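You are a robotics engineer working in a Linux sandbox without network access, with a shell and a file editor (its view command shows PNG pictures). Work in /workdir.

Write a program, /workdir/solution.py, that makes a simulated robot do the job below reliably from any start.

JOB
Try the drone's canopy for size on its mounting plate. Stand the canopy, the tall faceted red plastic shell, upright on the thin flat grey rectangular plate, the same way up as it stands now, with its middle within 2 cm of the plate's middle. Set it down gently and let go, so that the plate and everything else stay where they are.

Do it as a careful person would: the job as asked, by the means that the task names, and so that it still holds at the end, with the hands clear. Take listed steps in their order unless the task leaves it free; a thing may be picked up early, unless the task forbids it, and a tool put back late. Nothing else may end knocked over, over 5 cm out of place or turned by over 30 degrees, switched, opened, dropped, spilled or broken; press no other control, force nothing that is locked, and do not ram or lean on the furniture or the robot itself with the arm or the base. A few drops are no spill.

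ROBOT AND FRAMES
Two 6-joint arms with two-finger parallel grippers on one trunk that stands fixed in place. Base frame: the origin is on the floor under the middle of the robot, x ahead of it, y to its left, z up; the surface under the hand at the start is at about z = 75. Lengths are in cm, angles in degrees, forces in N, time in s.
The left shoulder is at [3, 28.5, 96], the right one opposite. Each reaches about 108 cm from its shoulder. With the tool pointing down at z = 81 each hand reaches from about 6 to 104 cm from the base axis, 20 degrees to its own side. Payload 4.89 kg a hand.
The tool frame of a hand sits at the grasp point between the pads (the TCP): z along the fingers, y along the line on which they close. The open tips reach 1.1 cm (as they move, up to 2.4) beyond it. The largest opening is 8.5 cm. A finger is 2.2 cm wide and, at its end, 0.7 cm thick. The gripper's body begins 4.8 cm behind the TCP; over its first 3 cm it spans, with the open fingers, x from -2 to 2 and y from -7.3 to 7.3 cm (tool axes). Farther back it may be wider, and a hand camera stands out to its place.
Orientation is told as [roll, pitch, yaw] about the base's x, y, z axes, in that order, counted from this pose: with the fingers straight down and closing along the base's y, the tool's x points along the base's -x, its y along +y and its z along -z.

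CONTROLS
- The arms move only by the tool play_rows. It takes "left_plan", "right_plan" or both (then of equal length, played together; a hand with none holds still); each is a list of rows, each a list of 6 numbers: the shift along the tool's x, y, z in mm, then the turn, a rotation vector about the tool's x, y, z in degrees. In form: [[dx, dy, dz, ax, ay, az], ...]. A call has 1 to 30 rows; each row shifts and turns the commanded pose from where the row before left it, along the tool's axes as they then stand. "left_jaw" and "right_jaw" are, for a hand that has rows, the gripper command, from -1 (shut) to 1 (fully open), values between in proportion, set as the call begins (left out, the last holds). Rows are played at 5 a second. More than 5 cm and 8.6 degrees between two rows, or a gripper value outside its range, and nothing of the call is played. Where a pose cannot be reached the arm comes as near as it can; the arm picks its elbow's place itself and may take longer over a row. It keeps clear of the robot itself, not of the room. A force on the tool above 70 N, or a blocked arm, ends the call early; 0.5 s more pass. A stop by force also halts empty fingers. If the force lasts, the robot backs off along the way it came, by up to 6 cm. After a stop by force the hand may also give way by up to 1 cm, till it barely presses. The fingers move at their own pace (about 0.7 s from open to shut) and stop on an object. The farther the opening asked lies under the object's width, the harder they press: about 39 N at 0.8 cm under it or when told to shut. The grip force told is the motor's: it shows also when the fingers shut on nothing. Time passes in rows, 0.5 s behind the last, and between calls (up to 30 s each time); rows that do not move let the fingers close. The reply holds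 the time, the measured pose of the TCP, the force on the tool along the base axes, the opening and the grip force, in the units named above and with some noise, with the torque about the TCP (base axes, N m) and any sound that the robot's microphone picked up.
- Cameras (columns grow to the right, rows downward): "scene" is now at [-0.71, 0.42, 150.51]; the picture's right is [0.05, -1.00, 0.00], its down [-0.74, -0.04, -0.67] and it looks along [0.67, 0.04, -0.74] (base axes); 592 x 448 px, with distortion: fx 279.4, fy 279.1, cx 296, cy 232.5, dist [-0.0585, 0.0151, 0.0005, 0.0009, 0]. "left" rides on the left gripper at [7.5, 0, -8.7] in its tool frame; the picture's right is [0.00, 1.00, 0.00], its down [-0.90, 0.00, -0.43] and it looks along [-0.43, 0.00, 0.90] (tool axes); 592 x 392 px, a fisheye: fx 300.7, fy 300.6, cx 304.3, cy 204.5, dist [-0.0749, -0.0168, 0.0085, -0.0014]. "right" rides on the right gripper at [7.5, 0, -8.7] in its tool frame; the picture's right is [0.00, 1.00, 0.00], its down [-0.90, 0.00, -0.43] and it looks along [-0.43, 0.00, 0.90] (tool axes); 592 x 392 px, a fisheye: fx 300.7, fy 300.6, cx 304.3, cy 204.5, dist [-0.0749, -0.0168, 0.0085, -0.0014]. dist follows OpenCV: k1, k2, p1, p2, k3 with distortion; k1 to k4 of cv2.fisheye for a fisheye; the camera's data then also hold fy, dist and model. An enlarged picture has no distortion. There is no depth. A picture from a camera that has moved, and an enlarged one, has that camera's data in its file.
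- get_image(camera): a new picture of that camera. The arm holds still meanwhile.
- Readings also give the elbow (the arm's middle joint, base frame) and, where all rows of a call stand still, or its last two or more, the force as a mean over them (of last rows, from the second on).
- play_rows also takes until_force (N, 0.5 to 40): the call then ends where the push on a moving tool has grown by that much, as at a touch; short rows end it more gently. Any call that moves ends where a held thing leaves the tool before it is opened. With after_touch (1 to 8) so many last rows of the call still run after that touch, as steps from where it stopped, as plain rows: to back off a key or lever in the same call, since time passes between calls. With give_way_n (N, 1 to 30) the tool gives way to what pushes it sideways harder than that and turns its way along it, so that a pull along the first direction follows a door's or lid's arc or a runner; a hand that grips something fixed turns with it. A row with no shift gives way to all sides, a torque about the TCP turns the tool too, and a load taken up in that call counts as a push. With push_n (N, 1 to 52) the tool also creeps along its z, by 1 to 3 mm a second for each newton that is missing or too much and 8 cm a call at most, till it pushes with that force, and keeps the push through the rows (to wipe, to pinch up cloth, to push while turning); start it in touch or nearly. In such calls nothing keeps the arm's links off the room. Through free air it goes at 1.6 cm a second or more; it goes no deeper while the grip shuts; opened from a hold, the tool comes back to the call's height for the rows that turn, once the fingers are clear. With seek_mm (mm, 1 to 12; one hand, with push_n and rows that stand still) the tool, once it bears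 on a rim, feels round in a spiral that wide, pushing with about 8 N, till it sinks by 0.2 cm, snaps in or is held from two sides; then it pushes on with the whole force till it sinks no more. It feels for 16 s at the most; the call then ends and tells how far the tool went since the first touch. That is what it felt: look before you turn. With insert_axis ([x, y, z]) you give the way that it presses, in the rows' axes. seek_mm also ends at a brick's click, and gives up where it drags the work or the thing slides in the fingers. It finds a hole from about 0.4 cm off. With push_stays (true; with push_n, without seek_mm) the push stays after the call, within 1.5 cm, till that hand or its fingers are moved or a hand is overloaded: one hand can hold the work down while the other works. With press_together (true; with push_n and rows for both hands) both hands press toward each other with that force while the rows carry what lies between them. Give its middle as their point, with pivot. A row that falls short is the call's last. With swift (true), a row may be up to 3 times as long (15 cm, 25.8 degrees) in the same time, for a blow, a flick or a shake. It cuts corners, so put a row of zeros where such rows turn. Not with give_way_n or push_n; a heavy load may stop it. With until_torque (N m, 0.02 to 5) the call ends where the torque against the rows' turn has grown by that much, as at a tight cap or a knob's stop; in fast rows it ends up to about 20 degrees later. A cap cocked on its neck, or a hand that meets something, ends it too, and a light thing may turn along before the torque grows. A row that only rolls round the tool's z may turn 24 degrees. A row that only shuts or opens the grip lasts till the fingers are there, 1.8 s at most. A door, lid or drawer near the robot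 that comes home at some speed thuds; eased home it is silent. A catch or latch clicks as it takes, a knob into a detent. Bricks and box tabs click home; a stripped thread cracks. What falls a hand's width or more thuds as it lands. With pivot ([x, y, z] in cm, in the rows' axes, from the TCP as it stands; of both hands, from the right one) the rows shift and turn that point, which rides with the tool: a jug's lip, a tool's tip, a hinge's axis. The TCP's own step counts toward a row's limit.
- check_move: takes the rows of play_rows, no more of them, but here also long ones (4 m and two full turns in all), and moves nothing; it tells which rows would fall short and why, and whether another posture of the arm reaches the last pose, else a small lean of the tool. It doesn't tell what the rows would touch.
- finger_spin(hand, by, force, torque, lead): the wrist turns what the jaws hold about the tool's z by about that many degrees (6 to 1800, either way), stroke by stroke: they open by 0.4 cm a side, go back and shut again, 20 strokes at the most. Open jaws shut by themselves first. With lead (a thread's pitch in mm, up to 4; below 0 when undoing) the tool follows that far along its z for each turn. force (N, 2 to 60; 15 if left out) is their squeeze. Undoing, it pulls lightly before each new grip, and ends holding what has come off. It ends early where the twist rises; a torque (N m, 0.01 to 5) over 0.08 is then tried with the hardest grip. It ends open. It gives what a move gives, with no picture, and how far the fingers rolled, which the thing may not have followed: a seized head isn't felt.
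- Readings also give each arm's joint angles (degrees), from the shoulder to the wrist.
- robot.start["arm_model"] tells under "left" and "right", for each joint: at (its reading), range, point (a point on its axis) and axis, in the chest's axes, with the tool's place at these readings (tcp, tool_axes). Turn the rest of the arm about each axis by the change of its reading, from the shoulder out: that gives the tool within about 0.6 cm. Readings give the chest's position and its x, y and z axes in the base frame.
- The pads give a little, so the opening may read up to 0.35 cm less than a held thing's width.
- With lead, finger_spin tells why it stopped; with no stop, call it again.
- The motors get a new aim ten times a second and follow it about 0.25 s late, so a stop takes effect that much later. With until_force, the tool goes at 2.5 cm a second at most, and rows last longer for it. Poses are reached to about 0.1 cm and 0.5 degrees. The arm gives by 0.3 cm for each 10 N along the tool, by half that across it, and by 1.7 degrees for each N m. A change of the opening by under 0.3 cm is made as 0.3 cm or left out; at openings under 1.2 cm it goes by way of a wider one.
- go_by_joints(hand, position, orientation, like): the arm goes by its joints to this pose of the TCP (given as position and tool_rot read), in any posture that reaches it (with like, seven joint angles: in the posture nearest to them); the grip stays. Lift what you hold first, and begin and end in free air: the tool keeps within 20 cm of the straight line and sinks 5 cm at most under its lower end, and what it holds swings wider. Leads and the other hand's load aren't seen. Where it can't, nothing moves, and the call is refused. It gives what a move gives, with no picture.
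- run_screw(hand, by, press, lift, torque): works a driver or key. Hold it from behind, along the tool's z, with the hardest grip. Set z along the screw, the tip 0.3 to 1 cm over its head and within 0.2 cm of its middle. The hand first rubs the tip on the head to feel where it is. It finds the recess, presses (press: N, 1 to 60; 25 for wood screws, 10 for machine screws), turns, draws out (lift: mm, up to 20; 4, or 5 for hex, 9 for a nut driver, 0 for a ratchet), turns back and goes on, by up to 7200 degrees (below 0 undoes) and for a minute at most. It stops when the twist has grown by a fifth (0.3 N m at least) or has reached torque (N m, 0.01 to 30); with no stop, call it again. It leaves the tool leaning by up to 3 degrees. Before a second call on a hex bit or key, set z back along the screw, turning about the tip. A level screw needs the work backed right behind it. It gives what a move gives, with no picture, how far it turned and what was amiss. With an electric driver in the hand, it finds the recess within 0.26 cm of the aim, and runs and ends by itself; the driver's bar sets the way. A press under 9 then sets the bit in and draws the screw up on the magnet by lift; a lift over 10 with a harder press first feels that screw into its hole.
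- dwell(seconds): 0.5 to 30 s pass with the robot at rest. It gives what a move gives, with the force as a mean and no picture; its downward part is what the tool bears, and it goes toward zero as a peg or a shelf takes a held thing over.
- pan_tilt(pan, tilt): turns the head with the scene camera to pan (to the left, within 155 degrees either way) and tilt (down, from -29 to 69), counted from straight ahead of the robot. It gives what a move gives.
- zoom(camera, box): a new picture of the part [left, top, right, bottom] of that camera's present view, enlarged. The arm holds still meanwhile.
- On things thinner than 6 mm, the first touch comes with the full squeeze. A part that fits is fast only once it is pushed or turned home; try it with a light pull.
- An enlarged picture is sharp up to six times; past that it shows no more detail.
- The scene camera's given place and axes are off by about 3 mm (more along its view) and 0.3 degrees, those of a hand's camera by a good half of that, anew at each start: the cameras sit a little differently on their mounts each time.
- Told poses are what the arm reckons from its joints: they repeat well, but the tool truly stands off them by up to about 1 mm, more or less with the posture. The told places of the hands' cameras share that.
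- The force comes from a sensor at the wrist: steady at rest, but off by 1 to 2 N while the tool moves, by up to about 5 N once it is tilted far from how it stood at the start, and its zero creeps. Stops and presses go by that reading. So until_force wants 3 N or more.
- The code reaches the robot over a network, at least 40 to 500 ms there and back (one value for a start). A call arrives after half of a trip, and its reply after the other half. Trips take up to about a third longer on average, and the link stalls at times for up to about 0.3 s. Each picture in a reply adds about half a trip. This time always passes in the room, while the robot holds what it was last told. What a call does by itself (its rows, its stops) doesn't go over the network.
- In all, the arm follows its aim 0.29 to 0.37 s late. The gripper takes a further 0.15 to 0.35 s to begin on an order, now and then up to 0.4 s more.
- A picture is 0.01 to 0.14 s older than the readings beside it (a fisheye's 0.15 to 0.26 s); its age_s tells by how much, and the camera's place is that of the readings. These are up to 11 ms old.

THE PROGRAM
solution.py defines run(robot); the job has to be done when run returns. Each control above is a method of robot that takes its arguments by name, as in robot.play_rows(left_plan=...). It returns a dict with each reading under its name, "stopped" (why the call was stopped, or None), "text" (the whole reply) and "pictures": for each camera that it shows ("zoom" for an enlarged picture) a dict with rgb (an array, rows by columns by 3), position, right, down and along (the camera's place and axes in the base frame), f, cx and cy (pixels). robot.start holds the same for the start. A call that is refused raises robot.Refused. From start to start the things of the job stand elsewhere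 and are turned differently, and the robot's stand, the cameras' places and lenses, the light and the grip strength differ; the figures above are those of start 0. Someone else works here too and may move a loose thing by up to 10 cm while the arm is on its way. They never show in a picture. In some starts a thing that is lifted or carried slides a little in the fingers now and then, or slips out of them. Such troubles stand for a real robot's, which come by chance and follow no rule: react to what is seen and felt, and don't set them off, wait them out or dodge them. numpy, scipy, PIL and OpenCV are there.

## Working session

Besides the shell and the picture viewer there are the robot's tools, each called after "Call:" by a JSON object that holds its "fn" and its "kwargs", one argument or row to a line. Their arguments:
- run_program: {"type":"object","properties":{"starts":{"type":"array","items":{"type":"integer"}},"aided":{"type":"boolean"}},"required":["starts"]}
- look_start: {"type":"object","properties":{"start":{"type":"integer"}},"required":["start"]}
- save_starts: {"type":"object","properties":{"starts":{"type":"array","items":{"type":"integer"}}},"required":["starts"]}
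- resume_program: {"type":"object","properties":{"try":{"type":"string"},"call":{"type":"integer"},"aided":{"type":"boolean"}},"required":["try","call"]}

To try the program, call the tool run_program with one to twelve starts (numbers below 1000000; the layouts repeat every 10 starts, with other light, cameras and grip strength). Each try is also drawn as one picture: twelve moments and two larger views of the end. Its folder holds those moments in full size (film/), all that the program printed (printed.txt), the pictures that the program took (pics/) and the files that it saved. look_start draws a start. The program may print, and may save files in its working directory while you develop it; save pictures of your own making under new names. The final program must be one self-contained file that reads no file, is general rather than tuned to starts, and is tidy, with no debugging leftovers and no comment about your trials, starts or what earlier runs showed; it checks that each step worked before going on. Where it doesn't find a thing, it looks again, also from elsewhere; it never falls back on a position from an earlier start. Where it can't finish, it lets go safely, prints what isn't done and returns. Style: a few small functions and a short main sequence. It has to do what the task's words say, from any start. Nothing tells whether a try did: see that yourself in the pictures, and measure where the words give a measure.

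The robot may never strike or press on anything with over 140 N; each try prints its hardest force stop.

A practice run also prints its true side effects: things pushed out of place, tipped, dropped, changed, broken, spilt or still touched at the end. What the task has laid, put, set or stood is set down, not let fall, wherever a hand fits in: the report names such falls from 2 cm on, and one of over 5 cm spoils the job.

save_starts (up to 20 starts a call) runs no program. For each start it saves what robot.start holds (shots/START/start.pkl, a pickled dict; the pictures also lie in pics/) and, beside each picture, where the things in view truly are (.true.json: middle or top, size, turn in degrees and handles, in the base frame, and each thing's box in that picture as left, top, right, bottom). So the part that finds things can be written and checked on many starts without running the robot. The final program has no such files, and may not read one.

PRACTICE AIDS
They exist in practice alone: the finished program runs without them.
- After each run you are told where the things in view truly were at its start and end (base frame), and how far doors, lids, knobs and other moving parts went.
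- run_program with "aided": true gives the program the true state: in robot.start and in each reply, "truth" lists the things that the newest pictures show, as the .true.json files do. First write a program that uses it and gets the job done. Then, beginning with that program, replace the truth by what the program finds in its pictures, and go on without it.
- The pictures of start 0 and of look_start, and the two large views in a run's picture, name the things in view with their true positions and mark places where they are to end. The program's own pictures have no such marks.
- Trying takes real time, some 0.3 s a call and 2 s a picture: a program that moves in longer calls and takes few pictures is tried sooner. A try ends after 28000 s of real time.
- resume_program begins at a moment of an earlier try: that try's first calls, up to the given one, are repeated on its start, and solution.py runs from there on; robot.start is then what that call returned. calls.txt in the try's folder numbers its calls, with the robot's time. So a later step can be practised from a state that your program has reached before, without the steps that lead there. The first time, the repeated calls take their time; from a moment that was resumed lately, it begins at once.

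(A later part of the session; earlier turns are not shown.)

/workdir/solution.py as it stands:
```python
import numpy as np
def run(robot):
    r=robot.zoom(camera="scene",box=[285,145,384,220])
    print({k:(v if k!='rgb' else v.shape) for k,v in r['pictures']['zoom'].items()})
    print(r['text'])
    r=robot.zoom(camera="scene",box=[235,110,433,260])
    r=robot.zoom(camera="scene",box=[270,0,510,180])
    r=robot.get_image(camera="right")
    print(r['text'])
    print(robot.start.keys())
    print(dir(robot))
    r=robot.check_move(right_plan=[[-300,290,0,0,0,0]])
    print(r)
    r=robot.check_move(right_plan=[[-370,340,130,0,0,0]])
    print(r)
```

```bash
cd /workdir; ls runs/003_start0 runs/003_start0/pics; cut -c1-900 runs/003_start0/printed.txt; cat runs/003_start0/calls.txt
```

```text
runs/003_start0:
calls.txt
film
film.png
pics
printed.txt
solution.py

runs/003_start0/pics:
000_left.json
000_left.png
000_right.json
000_right.png
000_scene.json
000_scene.png
001_zoom.json
001_zoom.png
002_zoom.json
002_zoom.png
003_zoom.json
003_zoom.png
004_right.json
004_right.png
{'position': array([ -0.71,   0.42, 150.51]), 'right': array([ 0.0535, -0.9986,  0.    ]), 'down': array([-0.7397, -0.0396, -0.6717]), 'along': array([ 0.6708,  0.0359, -0.7408]), 'f': 1654.1, 'cx': 65.8, 'cy': 524.6, 'age_s': 0.018, 'rgb': (450, 592, 3)}
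5.92 times; it has an f, cx and cy of its own
taken
dict_keys(['stopped', 'text', 't', 'left_position', 'left_tool_rot', 'left_force', 'left_torque', 'left_finger_gap', 'left_gripper_force', 'left_joint angles', 'left_elbow', 'right_position', 'right_tool_rot', 'right_force', 'right_torque', 'right_finger_gap', 'right_gripper_force', 'right_joint angles', 'right_elbow', 'chest position', 'chest axes', 'head pan, tilt', 'truth', 'pictures', 'arm_model'])
['Refused', '__class__', '__delattr__', '__dict__', '__dir__', '__doc__', '__eq__', '__firstlineno__', '__format__', '__ge__', '__getattr__', '__getattribute__', '__getstate__', '__gt__', '__hash__', '__init__', '__init_subclass__', '__le__', '__lt__', '__module__', '__ne__', '__new__', '__reduce__', '__reduce_ex__', '__repr__', '__setattr__', '__sizeof__', '__static_attributes__', '__str__', '__subclasshook__', '__weakref__', '_answer', '_n', 'start']
{'stopped': None, 'text': 'right hand would fall short: row 1 (row 1: joint 3 at its end (1 is at the shoulder); short by 6.3 cm and 0.0 degrees; no clear posture reaches the last pose from here; it does with the tool turned by [21.0, -21.0, 0.0] degrees about the base axes)', 'right hand would fall short': 'row 1 (row 1: joint 3 at its end (1 is at the shoulder); short by 6.3 cm and 0.0 degrees; no clear posture reaches the last pose from here; it does with the tool turned by [21.0, -21.0, 0.0] degrees about the base axes)', 'truth': [{'name': 'red printed canopy', 'centre': [96.2, -8.4, 79.7], 'size': [8.1, 7.6, 9.4], 'yaw': -90.0, 'tilt': 0, 'foot_top_z': [75.0, 84.4]}, {'name': 'grey mounting plate', 'centre': [87.9, -10.2, 75.6], 'size': [6.0, 4.4, 0.2], 'yaw': -142.0, 'tilt': 1, 'foot_top_z': [75.5, 75.8]}, {'name': 'motor bell', 'centre': [63.6, 32.1, 92.5], 'moves':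 'turns', 'axi
{'stopped': None, 'text': 'right hand would fall short: row 1 (row 1: joint 3 at its end (1 is at the shoulder); short by 13.1 cm and 0.0 degrees; no clear posture reaches the last pose from here)', 'right hand would fall short': 'row 1 (row 1: joint 3 at its end (1 is at the shoulder); short by 13.1 cm and 0.0 degrees; no clear posture reaches the last pose from here)', 'truth': [{'name': 'red printed canopy', 'centre': [96.2, -8.4, 79.7], 'size': [8.1, 7.6, 9.4], 'yaw': -90.0, 'tilt': 0, 'foot_top_z': [75.0, 84.4]}, {'name': 'grey mounting plate', 'centre': [87.9, -10.2, 75.6], 'size': [6.0, 4.4, 0.2], 'yaw': -142.0, 'tilt': 1, 'foot_top_z': [75.5, 75.8]}, {'name': 'motor bell', 'centre': [63.6, 32.1, 92.5], 'moves': 'turns', 'axis': [0.0, 0.0, 1.0], 'pivot': [63.6, 32.1, 90.8], 'now': 0.0, 'shut_open': [0.0, 360.0]}, {'name': 'iron cord', 'centre': [60.0, -36.3, 75.4], 'corners': [[74
1 0.1 s zoom
2 0.4 s zoom
3 0.7 s zoom
4 0.9 s get_image
5 1.2 s check_move
6 1.4 s check_move
```

View /workdir/runs/003_start0/film.png

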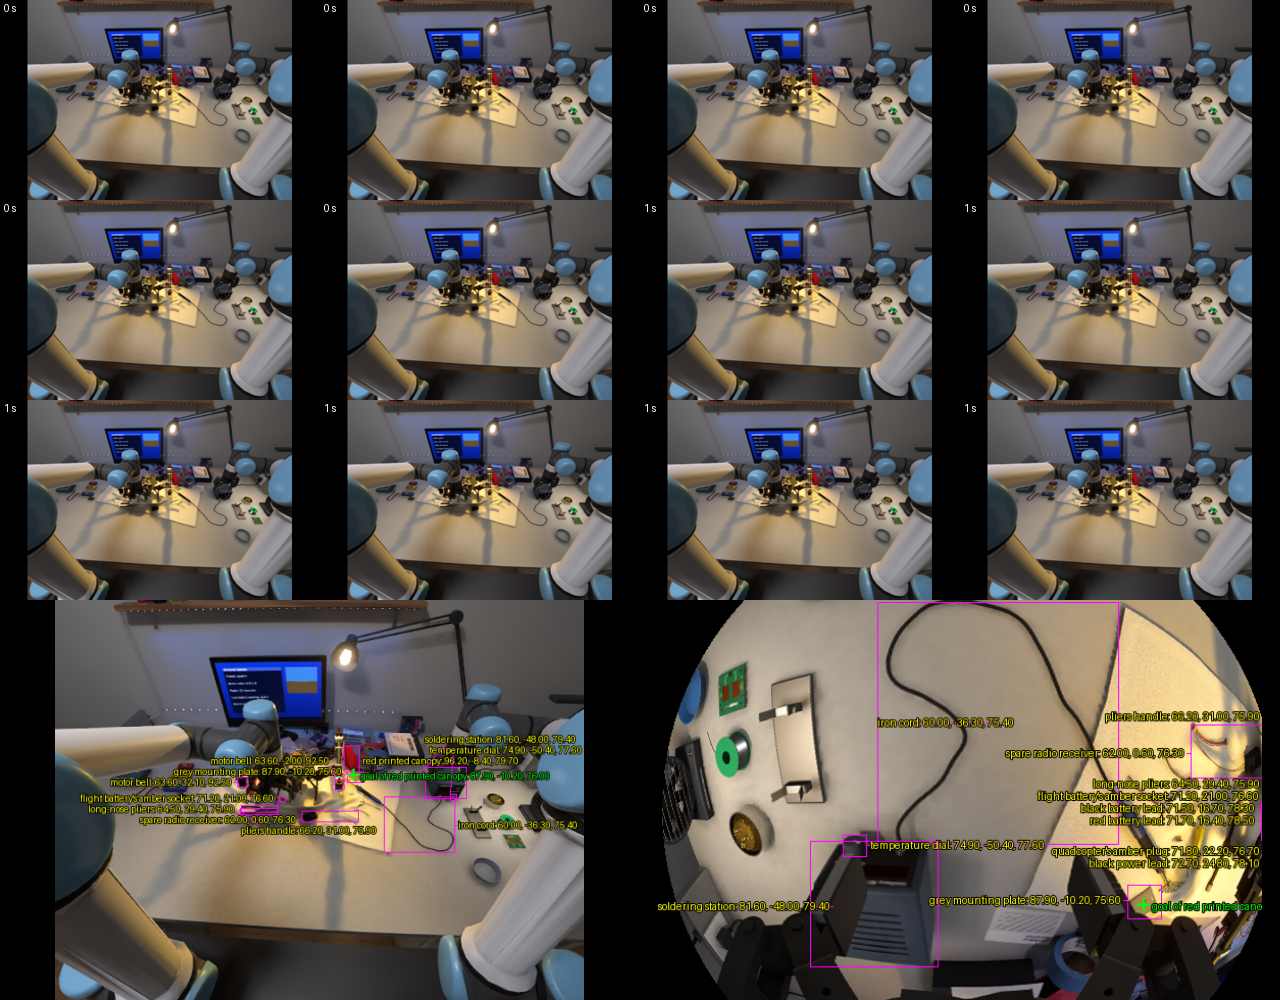

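View /workdir/runs/003_start0/pics/001_zoom.png

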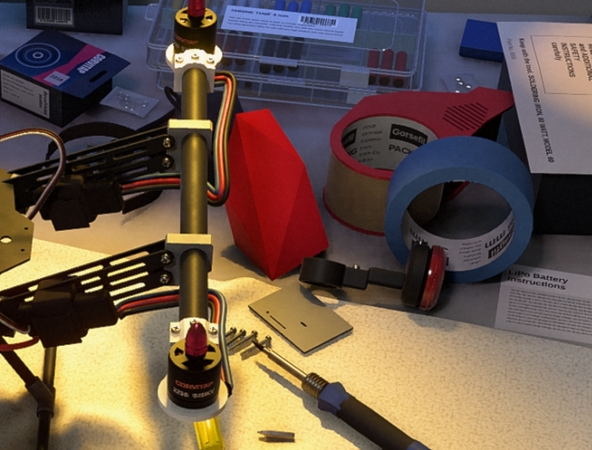

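View /workdir/runs/003_start0/pics/002_zoom.png

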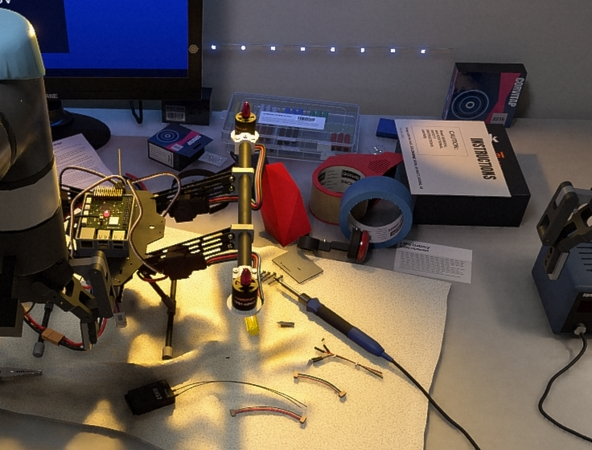

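View /workdir/runs/003_start0/pics/003_zoom.png

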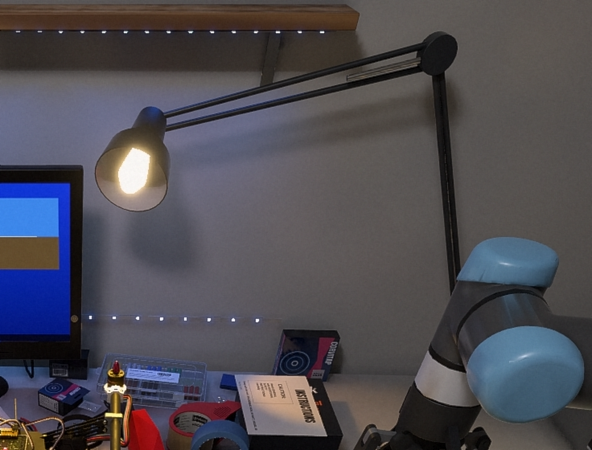

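```bash
mkdir -p /workdir/dev; cd /workdir/dev; cat > lib.py <<'E'
import numpy as np, cv2, json, pickle
from scipy.spatial.transform import Rotation as Rot
from PIL import Image
R0=np.diag([-1.,1,-1])
def tool_R(rpy): return Rot.from_euler('xyz',rpy,degrees=True).as_matrix()@R0
def load(path):
    c=json.load(open(path+'.json')); c={k:(np.array(v) if isinstance(v,list) else v) for k,v in c.items()}
    c['rgb']=np.array(Image.open(path+'.png').convert('RGB')); return c
def axes(c): return np.array([c['right'],c['down'],c['along']],float)
def K(c): return np.array([[c['f'],0,c['cx']],[0,c.get('fy',c['f']),c['cy']],[0,0,1.]])
def project(c,P):
    P=np.asarray(P,float); q=(P.reshape(-1,3)-c['position'])@axes(c).T
    if c.get('model')=='fisheye':
        r=np.hypot(q[:,0],q[:,1]); th=np.arctan2(r,q[:,2]); k=c['dist']
        td=th*(1+k[0]*th**2+k[1]*th**4+k[2]*th**6+k[3]*th**8)
        xy=q[:,:2]*(td/np.maximum(r,1e-9))[:,None]
    else:
        xy=q[:,:2]/q[:,2:]
        if 'dist' in c:
            k1,k2,p1,p2,k3=c['dist']; x,y=xy.T; r2=x*x+y*y; g=1+k1*r2+k2*r2**2+k3*r2**3
            xy=np.c_[x*g+2*p1*x*y+p2*(r2+2*x*x),y*g+p1*(r2+2*y*y)+2*p2*x*y]
    return (xy*[c['f'],c.get('fy',c['f'])]+[c['cx'],c['cy']]).reshape(P.shape[:-1]+(2,))
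def rays(c,px):
    px=np.asarray(px,float).reshape(-1,1,2)
    if c.get('model')=='fisheye': xy=cv2.fisheye.undistortPoints(px,K(c),np.array(c['dist']))
    else: xy=cv2.undistortPoints(px,K(c),np.array(c.get('dist',np.zeros(5))))
    d=np.c_[xy.reshape(-1,2),np.ones(len(px))]@axes(c); return d/np.linalg.norm(d,axis=1)[:,None]
def on_z(c,px,z):
    d=rays(c,px); return c['position']+d*((z-c['position'][2])/d[:,2])[:,None]
def tri(obs):
    A=np.zeros((3,3)); b=np.zeros(3); L=[]
    for c,px in obs:
        d=rays(c,[px])[0]; M=np.eye(3)-np.outer(d,d); A+=M; b+=M@c['position']; L.append((M,c['position']))
    p=np.linalg.solve(A,b); return p,[round(float(np.linalg.norm(M@(p-o))),2) for M,o in L]
def fk(m,q,chest=np.array([0,0,96.])):
    R=np.eye(3); t=np.zeros(3); pts=[]
    for i in range(7):
        p=np.array(m['point'][i]); pts.append(R@p+t+chest)
        a=np.array(m['axis'][i])
        if not a.any(): continue
        Ri=Rot.from_rotvec(a/np.linalg.norm(a)*np.radians(q[i]-m['at'][i])).as_matrix()
        t=R@(p-Ri@p)+t; R=R@Ri
    return R@np.array(m['tcp'])+t+chest, R@np.array(m['tool_axes']).T, np.array(pts)
def ik(m,p,R,q0=None):
    from scipy.optimize import least_squares
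    idx=[0,1,3,4,5,6]; q=np.array(m['at'] if q0 is None else q0,float); rg=np.array(m['range'])[idx]
    def f(x):
        q[idx]=x; a,b,_=fk(m,q); return np.r_[a-p,Rot.from_matrix(b@R.T).as_rotvec()*50]
    s=least_squares(f,np.clip(q[idx],rg[:,0]+.1,rg[:,1]-.1),bounds=(rg[:,0],rg[:,1])); q[idx]=s.x
    return q.round(1),np.linalg.norm(s.fun)
def aim(az,tilt,roll=0):
    return (Rot.from_euler('z',az,degrees=True)*Rot.from_euler('y',-tilt,degrees=True)).as_matrix()@R0@Rot.from_euler('z',roll,degrees=True).as_matrix()
E
cat > t1.py <<'E'
from lib import *
s=pickle.load(open('../shots/0/start.pkl','rb')); m=s['arm_model']['right']
for P in ([96.2,-8.4,82],[101.2,-3.4,82],[101.2,-3.4,87]):
  print(P)
  for az in (0,22,35,45,60,75):
    print(az,[ (t,ik(m,np.array(P),aim(az,t))[0][3].item(),round(ik(m,np.array(P),aim(az,t))[1].item(),1)) for t in (20,30,40,50,60,70)])
# lamp
obs=[]
off={0:(0,0),1:(5,5),2:(0,5)}
for i in range(20):
    c=load(f'../shots/{i}/pics/000_scene'); g=c['rgb'].astype(int).min(2)
    t=[t for t in json.load(open(f'../shots/{i}/pics/000_scene.true.json'))['things'] if 'canopy' in t['name']][0]
    c['position']=c['position']-(np.array(t['centre'])-[96.2,-8.4,79.7])
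    u=project(c,[100,-3,122]).astype(int)
    mk=np.zeros_like(g); mk[max(0,u[1]-25):u[1]+25,u[0]-25:u[0]+25]=1
    ys,xs=np.nonzero((g>200)&(mk>0))
    if len(xs): obs.append((c,(xs.mean(),ys.mean())))
print(tri(obs))
E
python3 t1.py
```

```text
[96.2, -8.4, 82]
0 [(20, 33.3, 0.0), (30, 45.8, 0.0), (40, 53.4, 0.0), (50, 57.4, 0.0), (60, 58.2, 0.0), (70, 55.9, 0.0)]
22 [(20, 35.9, 0.0), (30, 48.8, 0.0), (40, 56.8, 0.0), (50, 61.3, 0.0), (60, 62.7, 0.0), (70, 61.0, 0.0)]
35 [(20, 34.9, 0.0), (30, 47.8, 0.0), (40, 55.9, 0.0), (50, 60.4, 0.0), (60, 61.5, 0.0), (70, 59.4, 0.0)]
45 [(20, 32.6, 0.0), (30, 45.7, 0.0), (40, 53.7, 0.0), (50, 58.1, 0.0), (60, 59.0, 0.0), (70, 56.2, 0.0)]
60 [(20, 26.4, 0.0), (30, 39.6, 0.0), (40, 47.6, 0.0), (50, 52.1, 0.0), (60, 52.8, 0.0), (70, 49.0, 0.0)]
75 [(20, 13.2, 0.0), (30, 28.8, 0.0), (40, 37.0, 0.0), (50, 41.8, 0.0), (60, 43.6, 0.0), (70, 41.1, 0.0)]
[101.2, -3.4, 82]
0 [(20, 2.0, 2.9), (30, 2.0, 0.2), (40, 25.4, 0.0), (50, 32.8, 0.0), (60, 34.2, 0.0), (70, 30.3, 0.0)]
22 [(20, 2.0, 2.4), (30, 15.3, 0.0), (40, 32.4, 0.0), (50, 39.6, 0.0), (60, 41.8, 0.0), (70, 39.6, 0.0)]
35 [(20, 2.0, 2.5), (30, 12.9, 0.0), (40, 31.3, 0.0), (50, 38.6, 0.0), (60, 40.6, 0.0), (70, 37.8, 0.0)]
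45 [(20, 2.0, 2.9), (30, 2.0, 0.1), (40, 27.6, 0.0), (50, 35.3, 0.0), (60, 37.0, 0.0), (70, 32.9, 0.0)]
60 [(20, 2.0, 3.8), (30, 2.0, 1.4), (40, 14.3, 0.0), (50, 25.1, 0.0), (60, 26.7, 0.0), (70, 18.5, 0.0)]
75 [(20, 2.0, 5.2), (30, 2.0, 3.3), (40, 2.0, 1.8), (50, 2.0, 0.8), (60, 2.0, 0.4), (70, 2.0, 1.2)]
[101.2, -3.4, 87]
0 [(20, 2.0, 3.3), (30, 2.0, 0.5), (40, 25.1, 0.0), (50, 33.8, 0.0), (60, 36.5, 0.0), (70, 34.4, 0.0)]
22 [(20, 2.0, 2.8), (30, 12.0, 0.0), (40, 32.2, 0.0), (50, 40.5, 0.0), (60, 43.8, 0.0), (70, 42.9, 0.0)]
35 [(20, 2.0, 2.9), (30, 8.4, 0.0), (40, 30.9, 0.0), (50, 39.5, 0.0), (60, 42.6, 0.0), (70, 41.1, 0.0)]
45 [(20, 2.0, 3.3), (30, 2.0, 0.3), (40, 27.1, 0.0), (50, 36.1, 0.0), (60, 39.0, 0.0), (70, 36.6, 0.0)]
60 [(20, 2.0, 4.3), (30, 2.0, 1.7), (40, 12.4, 0.0), (50, 25.8, 0.0), (60, 29.0, 0.0), (70, 24.0, 0.0)]
75 [(20, 2.0, 5.7), (30, 2.0, 3.7), (40, 2.0, 2.0), (50, 2.0, 0.8), (60, 2.0, 0.2), (70, 2.0, 0.6)]
(array([105.42100979,  -3.48249067, 120.26780601]), [0.36, 0.59, 0.14, 0.25, 0.71, 0.5, 0.48, 0.72, 0.59, 0.22, 0.3, 0.1, 0.62, 0.21, 0.89, 0.67, 0.87, 0.7, 0.71, 0.58])
```

```bash
cd /workdir/dev; cat > t2.py <<'E'
from lib import *
s=pickle.load(open('../shots/0/start.pkl','rb')); m=s['arm_model']['right']
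q=None
np.set_printoptions(suppress=True,precision=1,linewidth=150)
for P,az,t,r in [([65,-37,102],45,0,-90),([65,-37,102],45,10,180),([80,-22,99],45,30,180),([88,-14,98],45,30,180),([95,-12,97],45,40,180),([98,-14,97],70,40,180),([84,-9,98],35,45,180)]:
  for q0 in ([10,16,0,98,114,90,150],[10,16,0,98,114,90,-150]):
    q,e=ik(m,np.array(P),aim(az,t,r),q0); a,R,pts=fk(m,q)
    print(P,az,t,r,q,round(e,1),'cam',a+R@[7.5,0,-8.7],'wr',pts[5])
E
python3 t2.py
```

```text
[65, -37, 102] 45 0 -90 [-30.9   2.    0.  106.3 106.7  80.3 175. ] 25.3 cam [ 62.4 -56.3 110.5] wr [ 46.1 -50.4 126.2]
[65, -37, 102] 45 0 -90 [  -8.2   13.7    0.    92.7  106.4   90.  -143.2] 0.0 cam [ 70.3 -42.3 110.7] wr [ 55.1 -35.5 126.2]
[65, -37, 102] 45 10 180 [-11.8  10.1   0.   99.2 114.8  81.7 123.6] 0.0 cam [ 69.1 -32.9 111.9] wr [ 52.3 -38.  124.9]
[65, -37, 102] 45 10 180 [  19.5   10.1    0.   100.1  117.7   99.7 -175. ] 37.8 cam [ 62.5 -11.2 111.5] wr [ 43.2 -14.6 124.3]
[80, -22, 99] 45 30 180 [ -1.7  28.7   0.   86.9 137.3  68.7 137.4] 0.0 cam [ 81.5 -20.5 110.4] wr [ 62.1 -30.3 116.3]
[80, -22, 99] 45 30 180 [  16.2   29.6    0.    89.2  151.    84.3 -175. ] 32.1 cam [ 77.3  -6.4 110.3] wr [ 55.4 -13.7 114.1]
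[88, -14, 98] 45 30 180 [  4.7  42.1   0.   66.6 132.5  71.1 143.7] 0.0 cam [ 89.5 -12.4 109.3] wr [ 70.3 -23.3 115. ]
[88, -14, 98] 45 30 180 [  17.5   42.7    0.    68.7  143.7   83.4 -175. ] 29.4 cam [ 85.9  -1.6 109.2] wr [ 64.3  -9.6 112.9]
[95, -12, 97] 45 40 180 [  4.1  51.8   0.   56.1 140.3  65.1 146.4] 0.0 cam [ 95.1 -11.9 108.5] wr [ 75.6 -23.6 110.2]
[95, -12, 97] 45 40 180 [  13.3   52.9    0.    60.1  157.9   74.1 -175. ] 27.8 cam [ 92.6  -4.  108. ] wr [ 71.  -12.9 106.3]
[98, -14, 97] 70 40 180 [ -0.   63.2   0.   30.3 109.5  52.8 115.4] 0.0 cam [ 98.  -13.8 108.5] wr [ 83.1 -28.6 112.8]
[98, -14, 97] 70 40 180 [   0.7   78.2    0.    32.4  182.9   28.5 -175. ] 42.8 cam [ 96.9 -14.2 105.1] wr [ 84.1 -27.6  90.9]
[84, -9, 98] 35 45 180 [  8.6  38.    0.   84.4 164.3  71.7 160.6] 0.0 cam [ 83.3  -9.4 109.5] wr [ 62.6 -19.9 108.5]
[84, -9, 98] 35 45 180 [  16.6   39.8    0.    83.7  170.5   81.  -175. ] 17.8 cam [ 81.3  -3.7 109.3] wr [ 59.6 -12.  107. ]
```

```bash
cd /workdir; cat > dev/head.py <<'E'
import numpy as np, cv2
from scipy.spatial.transform import Rotation as Rot
R0=np.diag([-1.,1,-1])
def tool_R(rpy): return Rot.from_euler('xyz',rpy,degrees=True).as_matrix()@R0
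def aim(az,tilt,roll=0):
    return (Rot.from_euler('z',az,degrees=True)*Rot.from_euler('y',-tilt,degrees=True)).as_matrix()@R0@Rot.from_euler('z',roll,degrees=True).as_matrix()
def axes(c): return np.array([c['right'],c['down'],c['along']],float)
def project(c,P):
    P=np.asarray(P,float); q=(P.reshape(-1,3)-c['position'])@axes(c).T
    if c.get('model')=='fisheye':
        r=np.hypot(q[:,0],q[:,1]); th=np.arctan2(r,q[:,2]); k=c['dist']
        td=th*(1+k[0]*th**2+k[1]*th**4+k[2]*th**6+k[3]*th**8)
        xy=q[:,:2]*(td/np.maximum(r,1e-9))[:,None]
    else:
        xy=q[:,:2]/q[:,2:]
    return (xy*[c['f'],c.get('fy',c['f'])]+[c['cx'],c['cy']]).reshape(P.shape[:-1]+(2,))
class Arm:
    def __init__(s,robot):
        s.robot=robot; s.r=robot.start; s.sync()
    def sync(s):
        s.p=np.array(s.r['right_position']); s.R=tool_R(s.r['right_tool_rot'])
    def go(s,p,R=None,step=2.5,turn=6,**kw):
        p=np.array(p,float); R=s.R if R is None else R
        rv=Rot.from_matrix(s.R.T@R).as_rotvec(degrees=True)
        n=int(max(1,np.ceil(np.linalg.norm(p-s.p)/step),np.ceil(np.linalg.norm(rv)/turn)))
        rows=[]; Rk=s.R; dR=Rot.from_rotvec(rv/n,degrees=True).as_matrix()
        for k in range(n):
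            rows.append([*(Rk.T@(p-s.p)*10/n),*(rv/n)]); Rk=Rk@dR
        rows=np.array(rows).tolist()
        for k in range(0,n,30):
            s.r=s.robot.play_rows(right_plan=rows[k:k+30],**kw)
            if s.r['stopped']: print('STOP',s.r['stopped']); break
        s.p,s.R=p,R
        e=np.array(s.r['right_position'])-p; a=Rot.from_matrix(tool_R(s.r['right_tool_rot'])@R.T).magnitude()
        print('go',p.round(1),'err',e.round(2),round(np.degrees(a),1),'F',s.r['right_force'],'gap',s.r['right_finger_gap'],s.r['right_gripper_force'],'t',s.r['t'],list(s.r['pictures']))
        if s.r['stopped']: s.sync()
        return s.r
def zoom_at(robot,cam,P,half):
    c=robot.get_image(camera=cam)['pictures'][cam]
    u,v=project(c,P); h,w=c['rgb'].shape[:2]; hv=half*h/w
    u=np.clip(u,half,w-half); v=np.clip(v,hv,h-hv)
    return robot.zoom(camera=cam,box=[int(u-half),int(v-hv),int(u+half),int(v+hv)])['pictures']['zoom']
E
cat dev/head.py > solution.py; cat >> solution.py <<'E'
def run(robot):
    a=Arm(robot); C=[96.2,-8.4,79.7]
    a.go(a.p+[0,0,6])
    a.go([65,-37,102],aim(45,10,180))
    for P,az,t in [([80,-22,99],45,30),([88,-14,98],45,30),([95,-12,97],45,40),([98,-14,97],70,40),([84,-9,98],35,45),([86,-22,92],50,60)]:
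        a.go(P,aim(az,t,180))
        zoom_at(robot,'right',C,90)
    print(a.r['text'])
E
```

```text
(no output)
```

Call:
{"fn": "run_program", "kwargs": {
  "starts": [0]
}}

```text
start 0: the program ran to its end; ended at 22 s after 20 calls; force stops 0; side effects: none; picture: runs/004_start0/film.png
truly, at the start (base frame, cm): red printed canopy middle [96.2, -8.4, 79.7], turned -90.0 degrees; grey mounting plate middle [87.9, -10.2, 75.6], turned -142.0 degrees; motor bell middle [63.6, 32.1, 92.5], turned to 0.0 degrees (shut 0.0, open 360.0); iron cord middle [60.0, -36.3, 75.4]; motor bell middle [63.6, -2.0, 92.5], turned to 0.0 degrees (shut 0.0, open 360.0); soldering station power button middle [75.7, -51.2, 81.4], slid to -0.0 (shut 0.0, open 0.2); spare radio receiver middle [62.0, 0.6, 76.3], turned -63.0 degrees; temperature dial middle [74.9, -50.4, 77.6], turned to -60.0 degrees (shut -60.0, open 60.0); red battery lead middle [71.7, 16.4, 78.5]; black battery lead middle [71.5, 16.7, 78.3]; soldering station middle [81.6, -48.0, 79.4], turned -90.0 degrees; long-nose pliers middle [64.5, 29.4, 75.9], turned -85.0 degrees; flight battery's amber socket middle [71.2, 21.0, 76.6], turned -28.0 degrees; quadcopter's amber plug middle [71.8, 22.2, 76.7], turned -28.0 degrees; pliers handle middle [66.2, 31.0, 75.9], turned to -0.0 degrees (shut 0.0, open 35.0); black power lead middle [72.7, 24.8, 78.1]
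truly, at the end (base frame, cm): red printed canopy middle [96.2, -8.4, 79.7], turned -90.0 degrees; grey mounting plate middle [87.9, -10.2, 75.6], turned -142.0 degrees; blue painter's tape middle [94.6, -21.0, 80.0], turned -98.0 degrees; tail light button middle [92.5, -18.4, 78.7], slid to -0.0 (shut 0.0, open 0.2); red tail light middle [91.5, -15.1, 77.4], turned -100.0 degrees; red propeller nut middle [63.6, 32.1, 94.7], turned -90.0 degrees; motor bell middle [63.6, 32.1, 92.5], turned to 0.0 degrees (shut 0.0, open 360.0); battery leaflet middle [90.6, -29.5, 75.0], its own corners [[88.1, -23.6, 75.0], [85.9, -33.9, 75.0], [93.1, -35.4, 75.0], [95.3, -25.1, 75.0]], 100% lying open; soldering iron middle [77.0, -13.8, 76.3], turned -136.0 degrees; long steel screw middle [84.6, -7.0, 75.7], turned -50.0 degrees; motor bell middle [63.6, -2.0, 92.5], turned to 0.0 degrees (shut 0.0, open 360.0); motor bell middle [96.4, -2.0, 92.5], turned to 0.0 degrees (shut 0.0, open 360.0); red propeller nut middle [96.4, -2.0, 94.7], turned -90.0 degrees; long steel screw middle [85.1, -6.1, 75.7], turned -47.0 degrees; long steel screw middle [85.1, -5.3, 75.7], turned -44.0 degrees; screwdriver bit middle [76.2, -8.1, 75.7], turned 85.0 degrees
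truly, parts that move: motor bell turns from 0 (shut) to 360 (open) degrees: 0 at the start, 0 to 0 on the way, 0 at the end; motor bell turns from 0 (shut) to 360 (open) degrees: 0 at the start, 0 to 0 on the way, 0 at the end; soldering station power button slides from 0 (shut) to 2 (open) mm: -0 at the start, -0 to -0 on the way, -0 at the end; temperature dial turns from -60 (shut) to 60 (open) degrees: -60 at the start, -60 to -60 on the way, -60 at the end; pliers handle turns from 0 (shut) to 35 (open) degrees: -0 at the start, -0 to -0 on the way, -0 at the end; motor bell turns from 0 (shut) to 360 (open) degrees: 0 at the start, 0 to 0 on the way, 0 at the end; tail light button slides from 0 (shut) to 2 (open) mm: -0 at the start, -0 to -0 on the way, -0 at the end; 9 mm box's right catch turns from 0 (shut) to 80 (open) degrees: -0 at the start, -0 to -0 on the way, -0 at the end
go [ 64.8 -37.8 102.2] err [-0.02 -0.01  0.  ] 0.0 F [0.0, -0.2, -0.3] gap 8.51 0.0 t 1.4 []
go [ 65. -37. 102.] err [0.   0.   0.05] 0.2 F [0.0, -0.1, 0.3] gap 8.51 0.1 t 6.8 []
go [ 80. -22.  99.] err [-0.01  0.04 -0.03] 0.2 F [-0.9, -0.1, 0.1] gap 8.51 0.0 t 9.4 []
go [ 88. -14.  98.] err [-0.01 -0.01  0.02] 0.2 F [-0.5, 0.2, 0.4] gap 8.51 0.1 t 11.7 []
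go [ 95. -12.  97.] err [-0.07 -0.01  0.05] 0.4 F [-0.9, 0.1, 0.1] gap 8.51 0.1 t 13.7 []
go [ 98. -14.  97.] err [-0.06 -0.05 -0.01] 0.2 F [-0.3, -0.2, -0.5] gap 8.51 0.0 t 16.1 []
go [84. -9. 98.] err [-0.02 -0.1   0.07] 0.2 F [-0.3, 0.4, 0.0] gap 8.51 0.0 t 18.7 []
go [ 86. -22.  92.] err [-0.08 -0.09  0.11] 0.2 F [0.0, 0.2, -0.1] gap 8.51 0.1 t 21.2 []
t: 21.2
left_position: [53.24, 17.58, 95.72]
left_tool_rot: [0.0, 0.0, 0.0]
left_force: [0.0, -0.1, 0.2]
left_torque: [-0.01, 0.02, 0.02]
left_finger_gap: 8.51
left_gripper_force: 0.1
left_joint angles: [12.7, 9.0, 0.0, 108.4, 117.5, 90.0, 12.7]
left_elbow: [12.3, 39.78, 137.99]
right_position: [85.92, -22.09, 92.11]
right_tool_rot: [0.2, 60.2, -129.9]
right_force: [0.0, 0.2, -0.1]
right_torque: [0.0, 0.03, 0.02]
right_finger_gap: 8.51
right_gripper_force: 0.1
right_joint angles: [-8.3, 45.9, 0.0, 90.1, 178.7, 42.5, 141.3]
right_elbow: [36.28, -45.69, 125.59]
right joints allow a turn about the tool's z of: [30.0, -310.0]
chest position: [-0.02, 0.02, 96.01]
chest axes: [[1.0, -0.0001, 0.0001], [0.0001, 1.0, -0.0001], [-0.0001, 0.0001, 1.0]]
head pan, tilt: [3.1, 47.8]
```

```bash
cd /workdir; ls runs/004_start0/pics | grep png | tr '\n' ' '; cat > dev/mont.py <<'E'
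import sys
from PIL import Image, ImageDraw
out,cols=sys.argv[1],int(sys.argv[2]); fs=sys.argv[3:]
ims=[Image.open(f).convert('RGB') for f in fs]
w=max(i.width for i in ims); h=max(i.height for i in ims)
W=Image.new('RGB',(w*cols,h*((len(ims)+cols-1)//cols)))
for k,i in enumerate(ims):
    ImageDraw.Draw(i).text((3,3),'/'.join(fs[k].split('/')[-3:]),fill=(0,255,255)); W.paste(i,(w*(k%cols),h*(k//cols)))
W.save(out)
E
python3 dev/mont.py pics/m1.png 3 $(ls runs/004_start0/pics/*right.png | tail -6); python3 dev/mont.py pics/m2.png 3 runs/004_start0/pics/*zoom.png
```

```text
000_left.png 000_right.png 000_scene.png 005_right.png 006_zoom.png 008_right.png 010_zoom.png 012_right.png 013_zoom.png 015_right.png 016_zoom.png 019_right.png 020_zoom.png 022_right.png 023_zoom.png 
```

View /workdir/pics/m1.png

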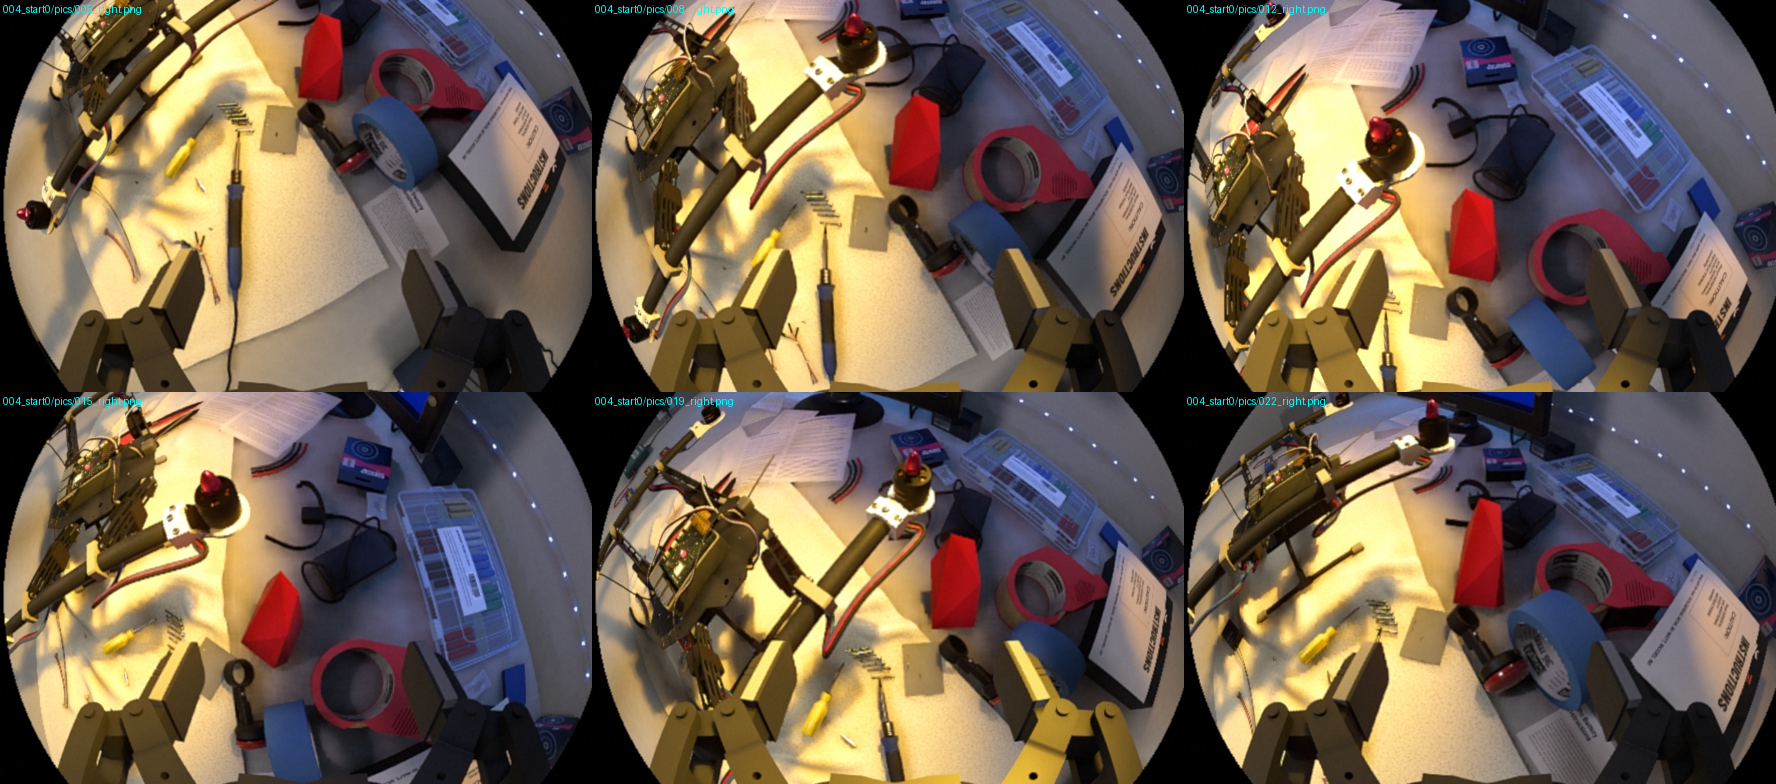

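View /workdir/pics/m2.png

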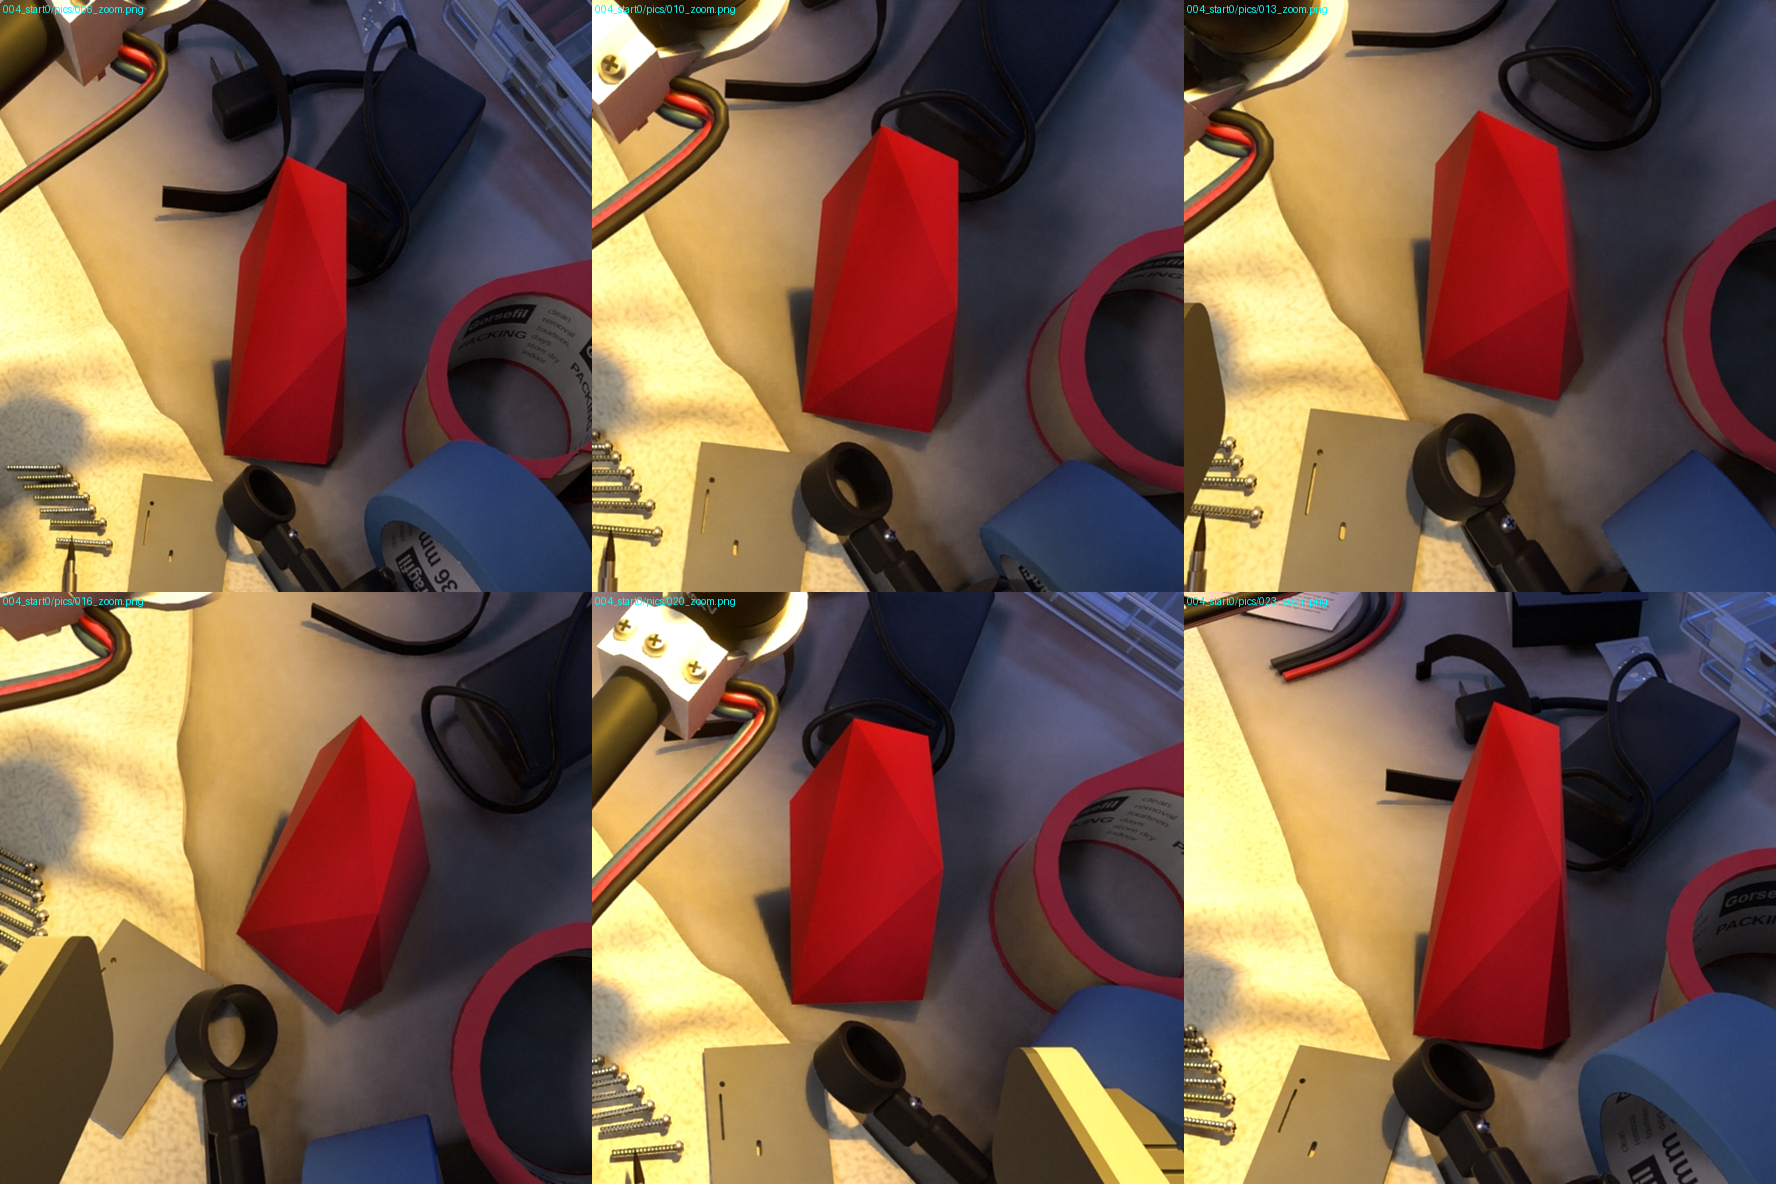

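```bash
cd /workdir/dev; cat > t3.py <<'E'
from lib import *
np.set_printoptions(suppress=True,precision=2,linewidth=150)
d='../runs/004_start0/pics/'
V={'006':((0,0),dict(A=(288,156),B=(346,184),C=(346,326),D=(240,257),E=(224,455),F=(328,465),G=(342,446),p1=(143,474),wire=(160,65),ring=(266,492))),
'010':((592,0),dict(A=(884,127),B=(958,161),C=(957,309),D=(823,201),E=(803,411),F=(934,432),p1=(701,442),wire=(720,115),ring=(856,478))),
'013':((1184,0),dict(A=(1479,110),B=(1557,147),C=(1569,289),D=(1436,164),E=(1424,372),F=(1558,400),G=(1583,361),H=(1569,222),p1=(1311,408),wire=(1264,145),ring=(1476,457))),
'016':((0,592),dict(A=(361,715),B=(414,781),C=(378,912),D=(320,751),E=(237,933),F=(338,1014),G=(382,990),H=(430,868),p1=(123,919),wire=(122,645),ring=(233,1029))),
'020':((592,592),dict(A=(855,718),B=(929,736),C=(943,868),D=(790,801),E=(792,1003),F=(922,999),p1=(704,1048),wire=(770,705),ring=(870,1053))),
'023':((1184,592),dict(A=(1496,702),B=(1559,726),C=(1562,877),D=(1453,805),E=(1413,1034),F=(1543,1049),G=(1570,1035),p1=(1300,1045),ring=(1457,1066)))}
cams={k:load(d+k+'_zoom') for k in V}
sc=load('../runs/003_start0/pics/001_zoom')
im=cv2.resize(sc['rgb'],None,fx=2,fy=2,interpolation=cv2.INTER_CUBIC)
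for n in list('ABCDEFGH')+['p1','wire','ring']:
    obs=[(cams[k],np.array(v[1][n])-v[0]) for k,v in V.items() if n in v[1]]
    p,e=tri(obs); print(n,p,e)
    u=(project(sc,p)*2).astype(int); cv2.circle(im,tuple(u.tolist()),3,(0,255,0),-1); cv2.putText(im,n,tuple(u.tolist()),0,.6,(0,255,255))
Image.fromarray(im[100:760,250:1100]).save('../pics/t.png')
print({k:v for k,v in cams['006'].items() if k!='rgb'})
E
python3 t3.py
```

```text
A [99.13 -5.32 84.73] [0.13, 0.02, 0.04, 0.05, 0.04, 0.07]
B [99.88 -7.6  84.76] [0.11, 0.04, 0.02, 0.1, 0.02, 0.06]
C [ 97.7  -10.34  81.65] [0.16, 0.03, 0.09, 0.04, 0.04, 0.12]
D [97.58 -4.45 80.38] [0.07, 0.06, 0.02, 0.1, 0.11, 0.17]
E [92.44 -8.41 75.27] [0.1, 0.03, 0.05, 0.06, 0.03, 0.07]
F [ 95.18 -12.53  76.41] [0.07, 0.09, 0.05, 0.06, 0.07, 0.07]
G [ 96.78 -12.21  75.37] [0.14, 0.04, 0.07, 0.07]
H [100.17  -8.24  73.59] [0.16, 0.16]
p1 [88.84 -6.61 75.99] [0.12, 0.03, 0.01, 0.08, 0.02, 0.07]
wire [94.47 -4.34 90.75] [0.07, 0.04, 0.06, 0.11, 0.06]
ring [ 91.89 -11.82  77.73] [0.1, 0.08, 0.09, 0.1, 0.03, 0.1]
{'position': array([ 81.6 , -20.5 , 110.45]), 'right': array([ 0.71, -0.71, -0.  ]), 'down': array([-0.7 , -0.71, -0.08]), 'along': array([ 0.05,  0.06, -1.  ]), 'f': 746.5, 'cx': 241.8, 'cy': 732.4, 'age_s': 0.222}
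```

View /workdir/pics/t.png

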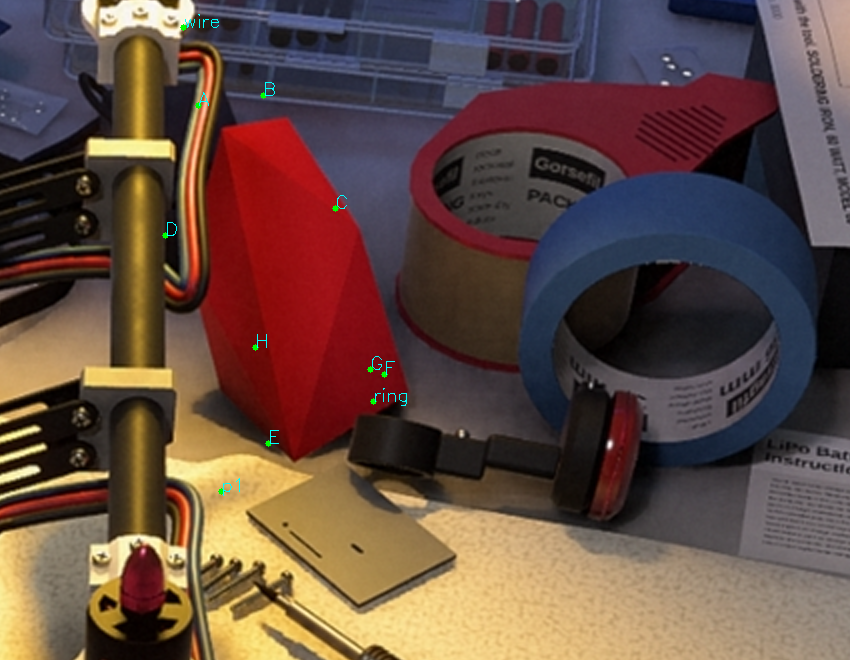

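```bash
cd /workdir; cat dev/head.py > solution.py; cat >> solution.py <<'E'
def run(robot):
    a=Arm(robot); C=[96.2,-8.4,79.7]
    a.go(a.p+[0,0,6])
    a.go([65,-37,102],aim(45,10,180))
    for P,az,t in [([88,-22,96],45,40),([101,-22,91],45,35),([105,-20,91],40,40),([106,-12,91],35,42),([106,-12,99],35,42),([103,-2,99.5],35,45),([88,2,100],35,45),([78,-3,100],35,45)]:
        a.go(P,aim(az,t,180))
        if P[0]!=88 or P[1]>0: zoom_at(robot,'right',C,90)
E
```

```text
(no output)
```

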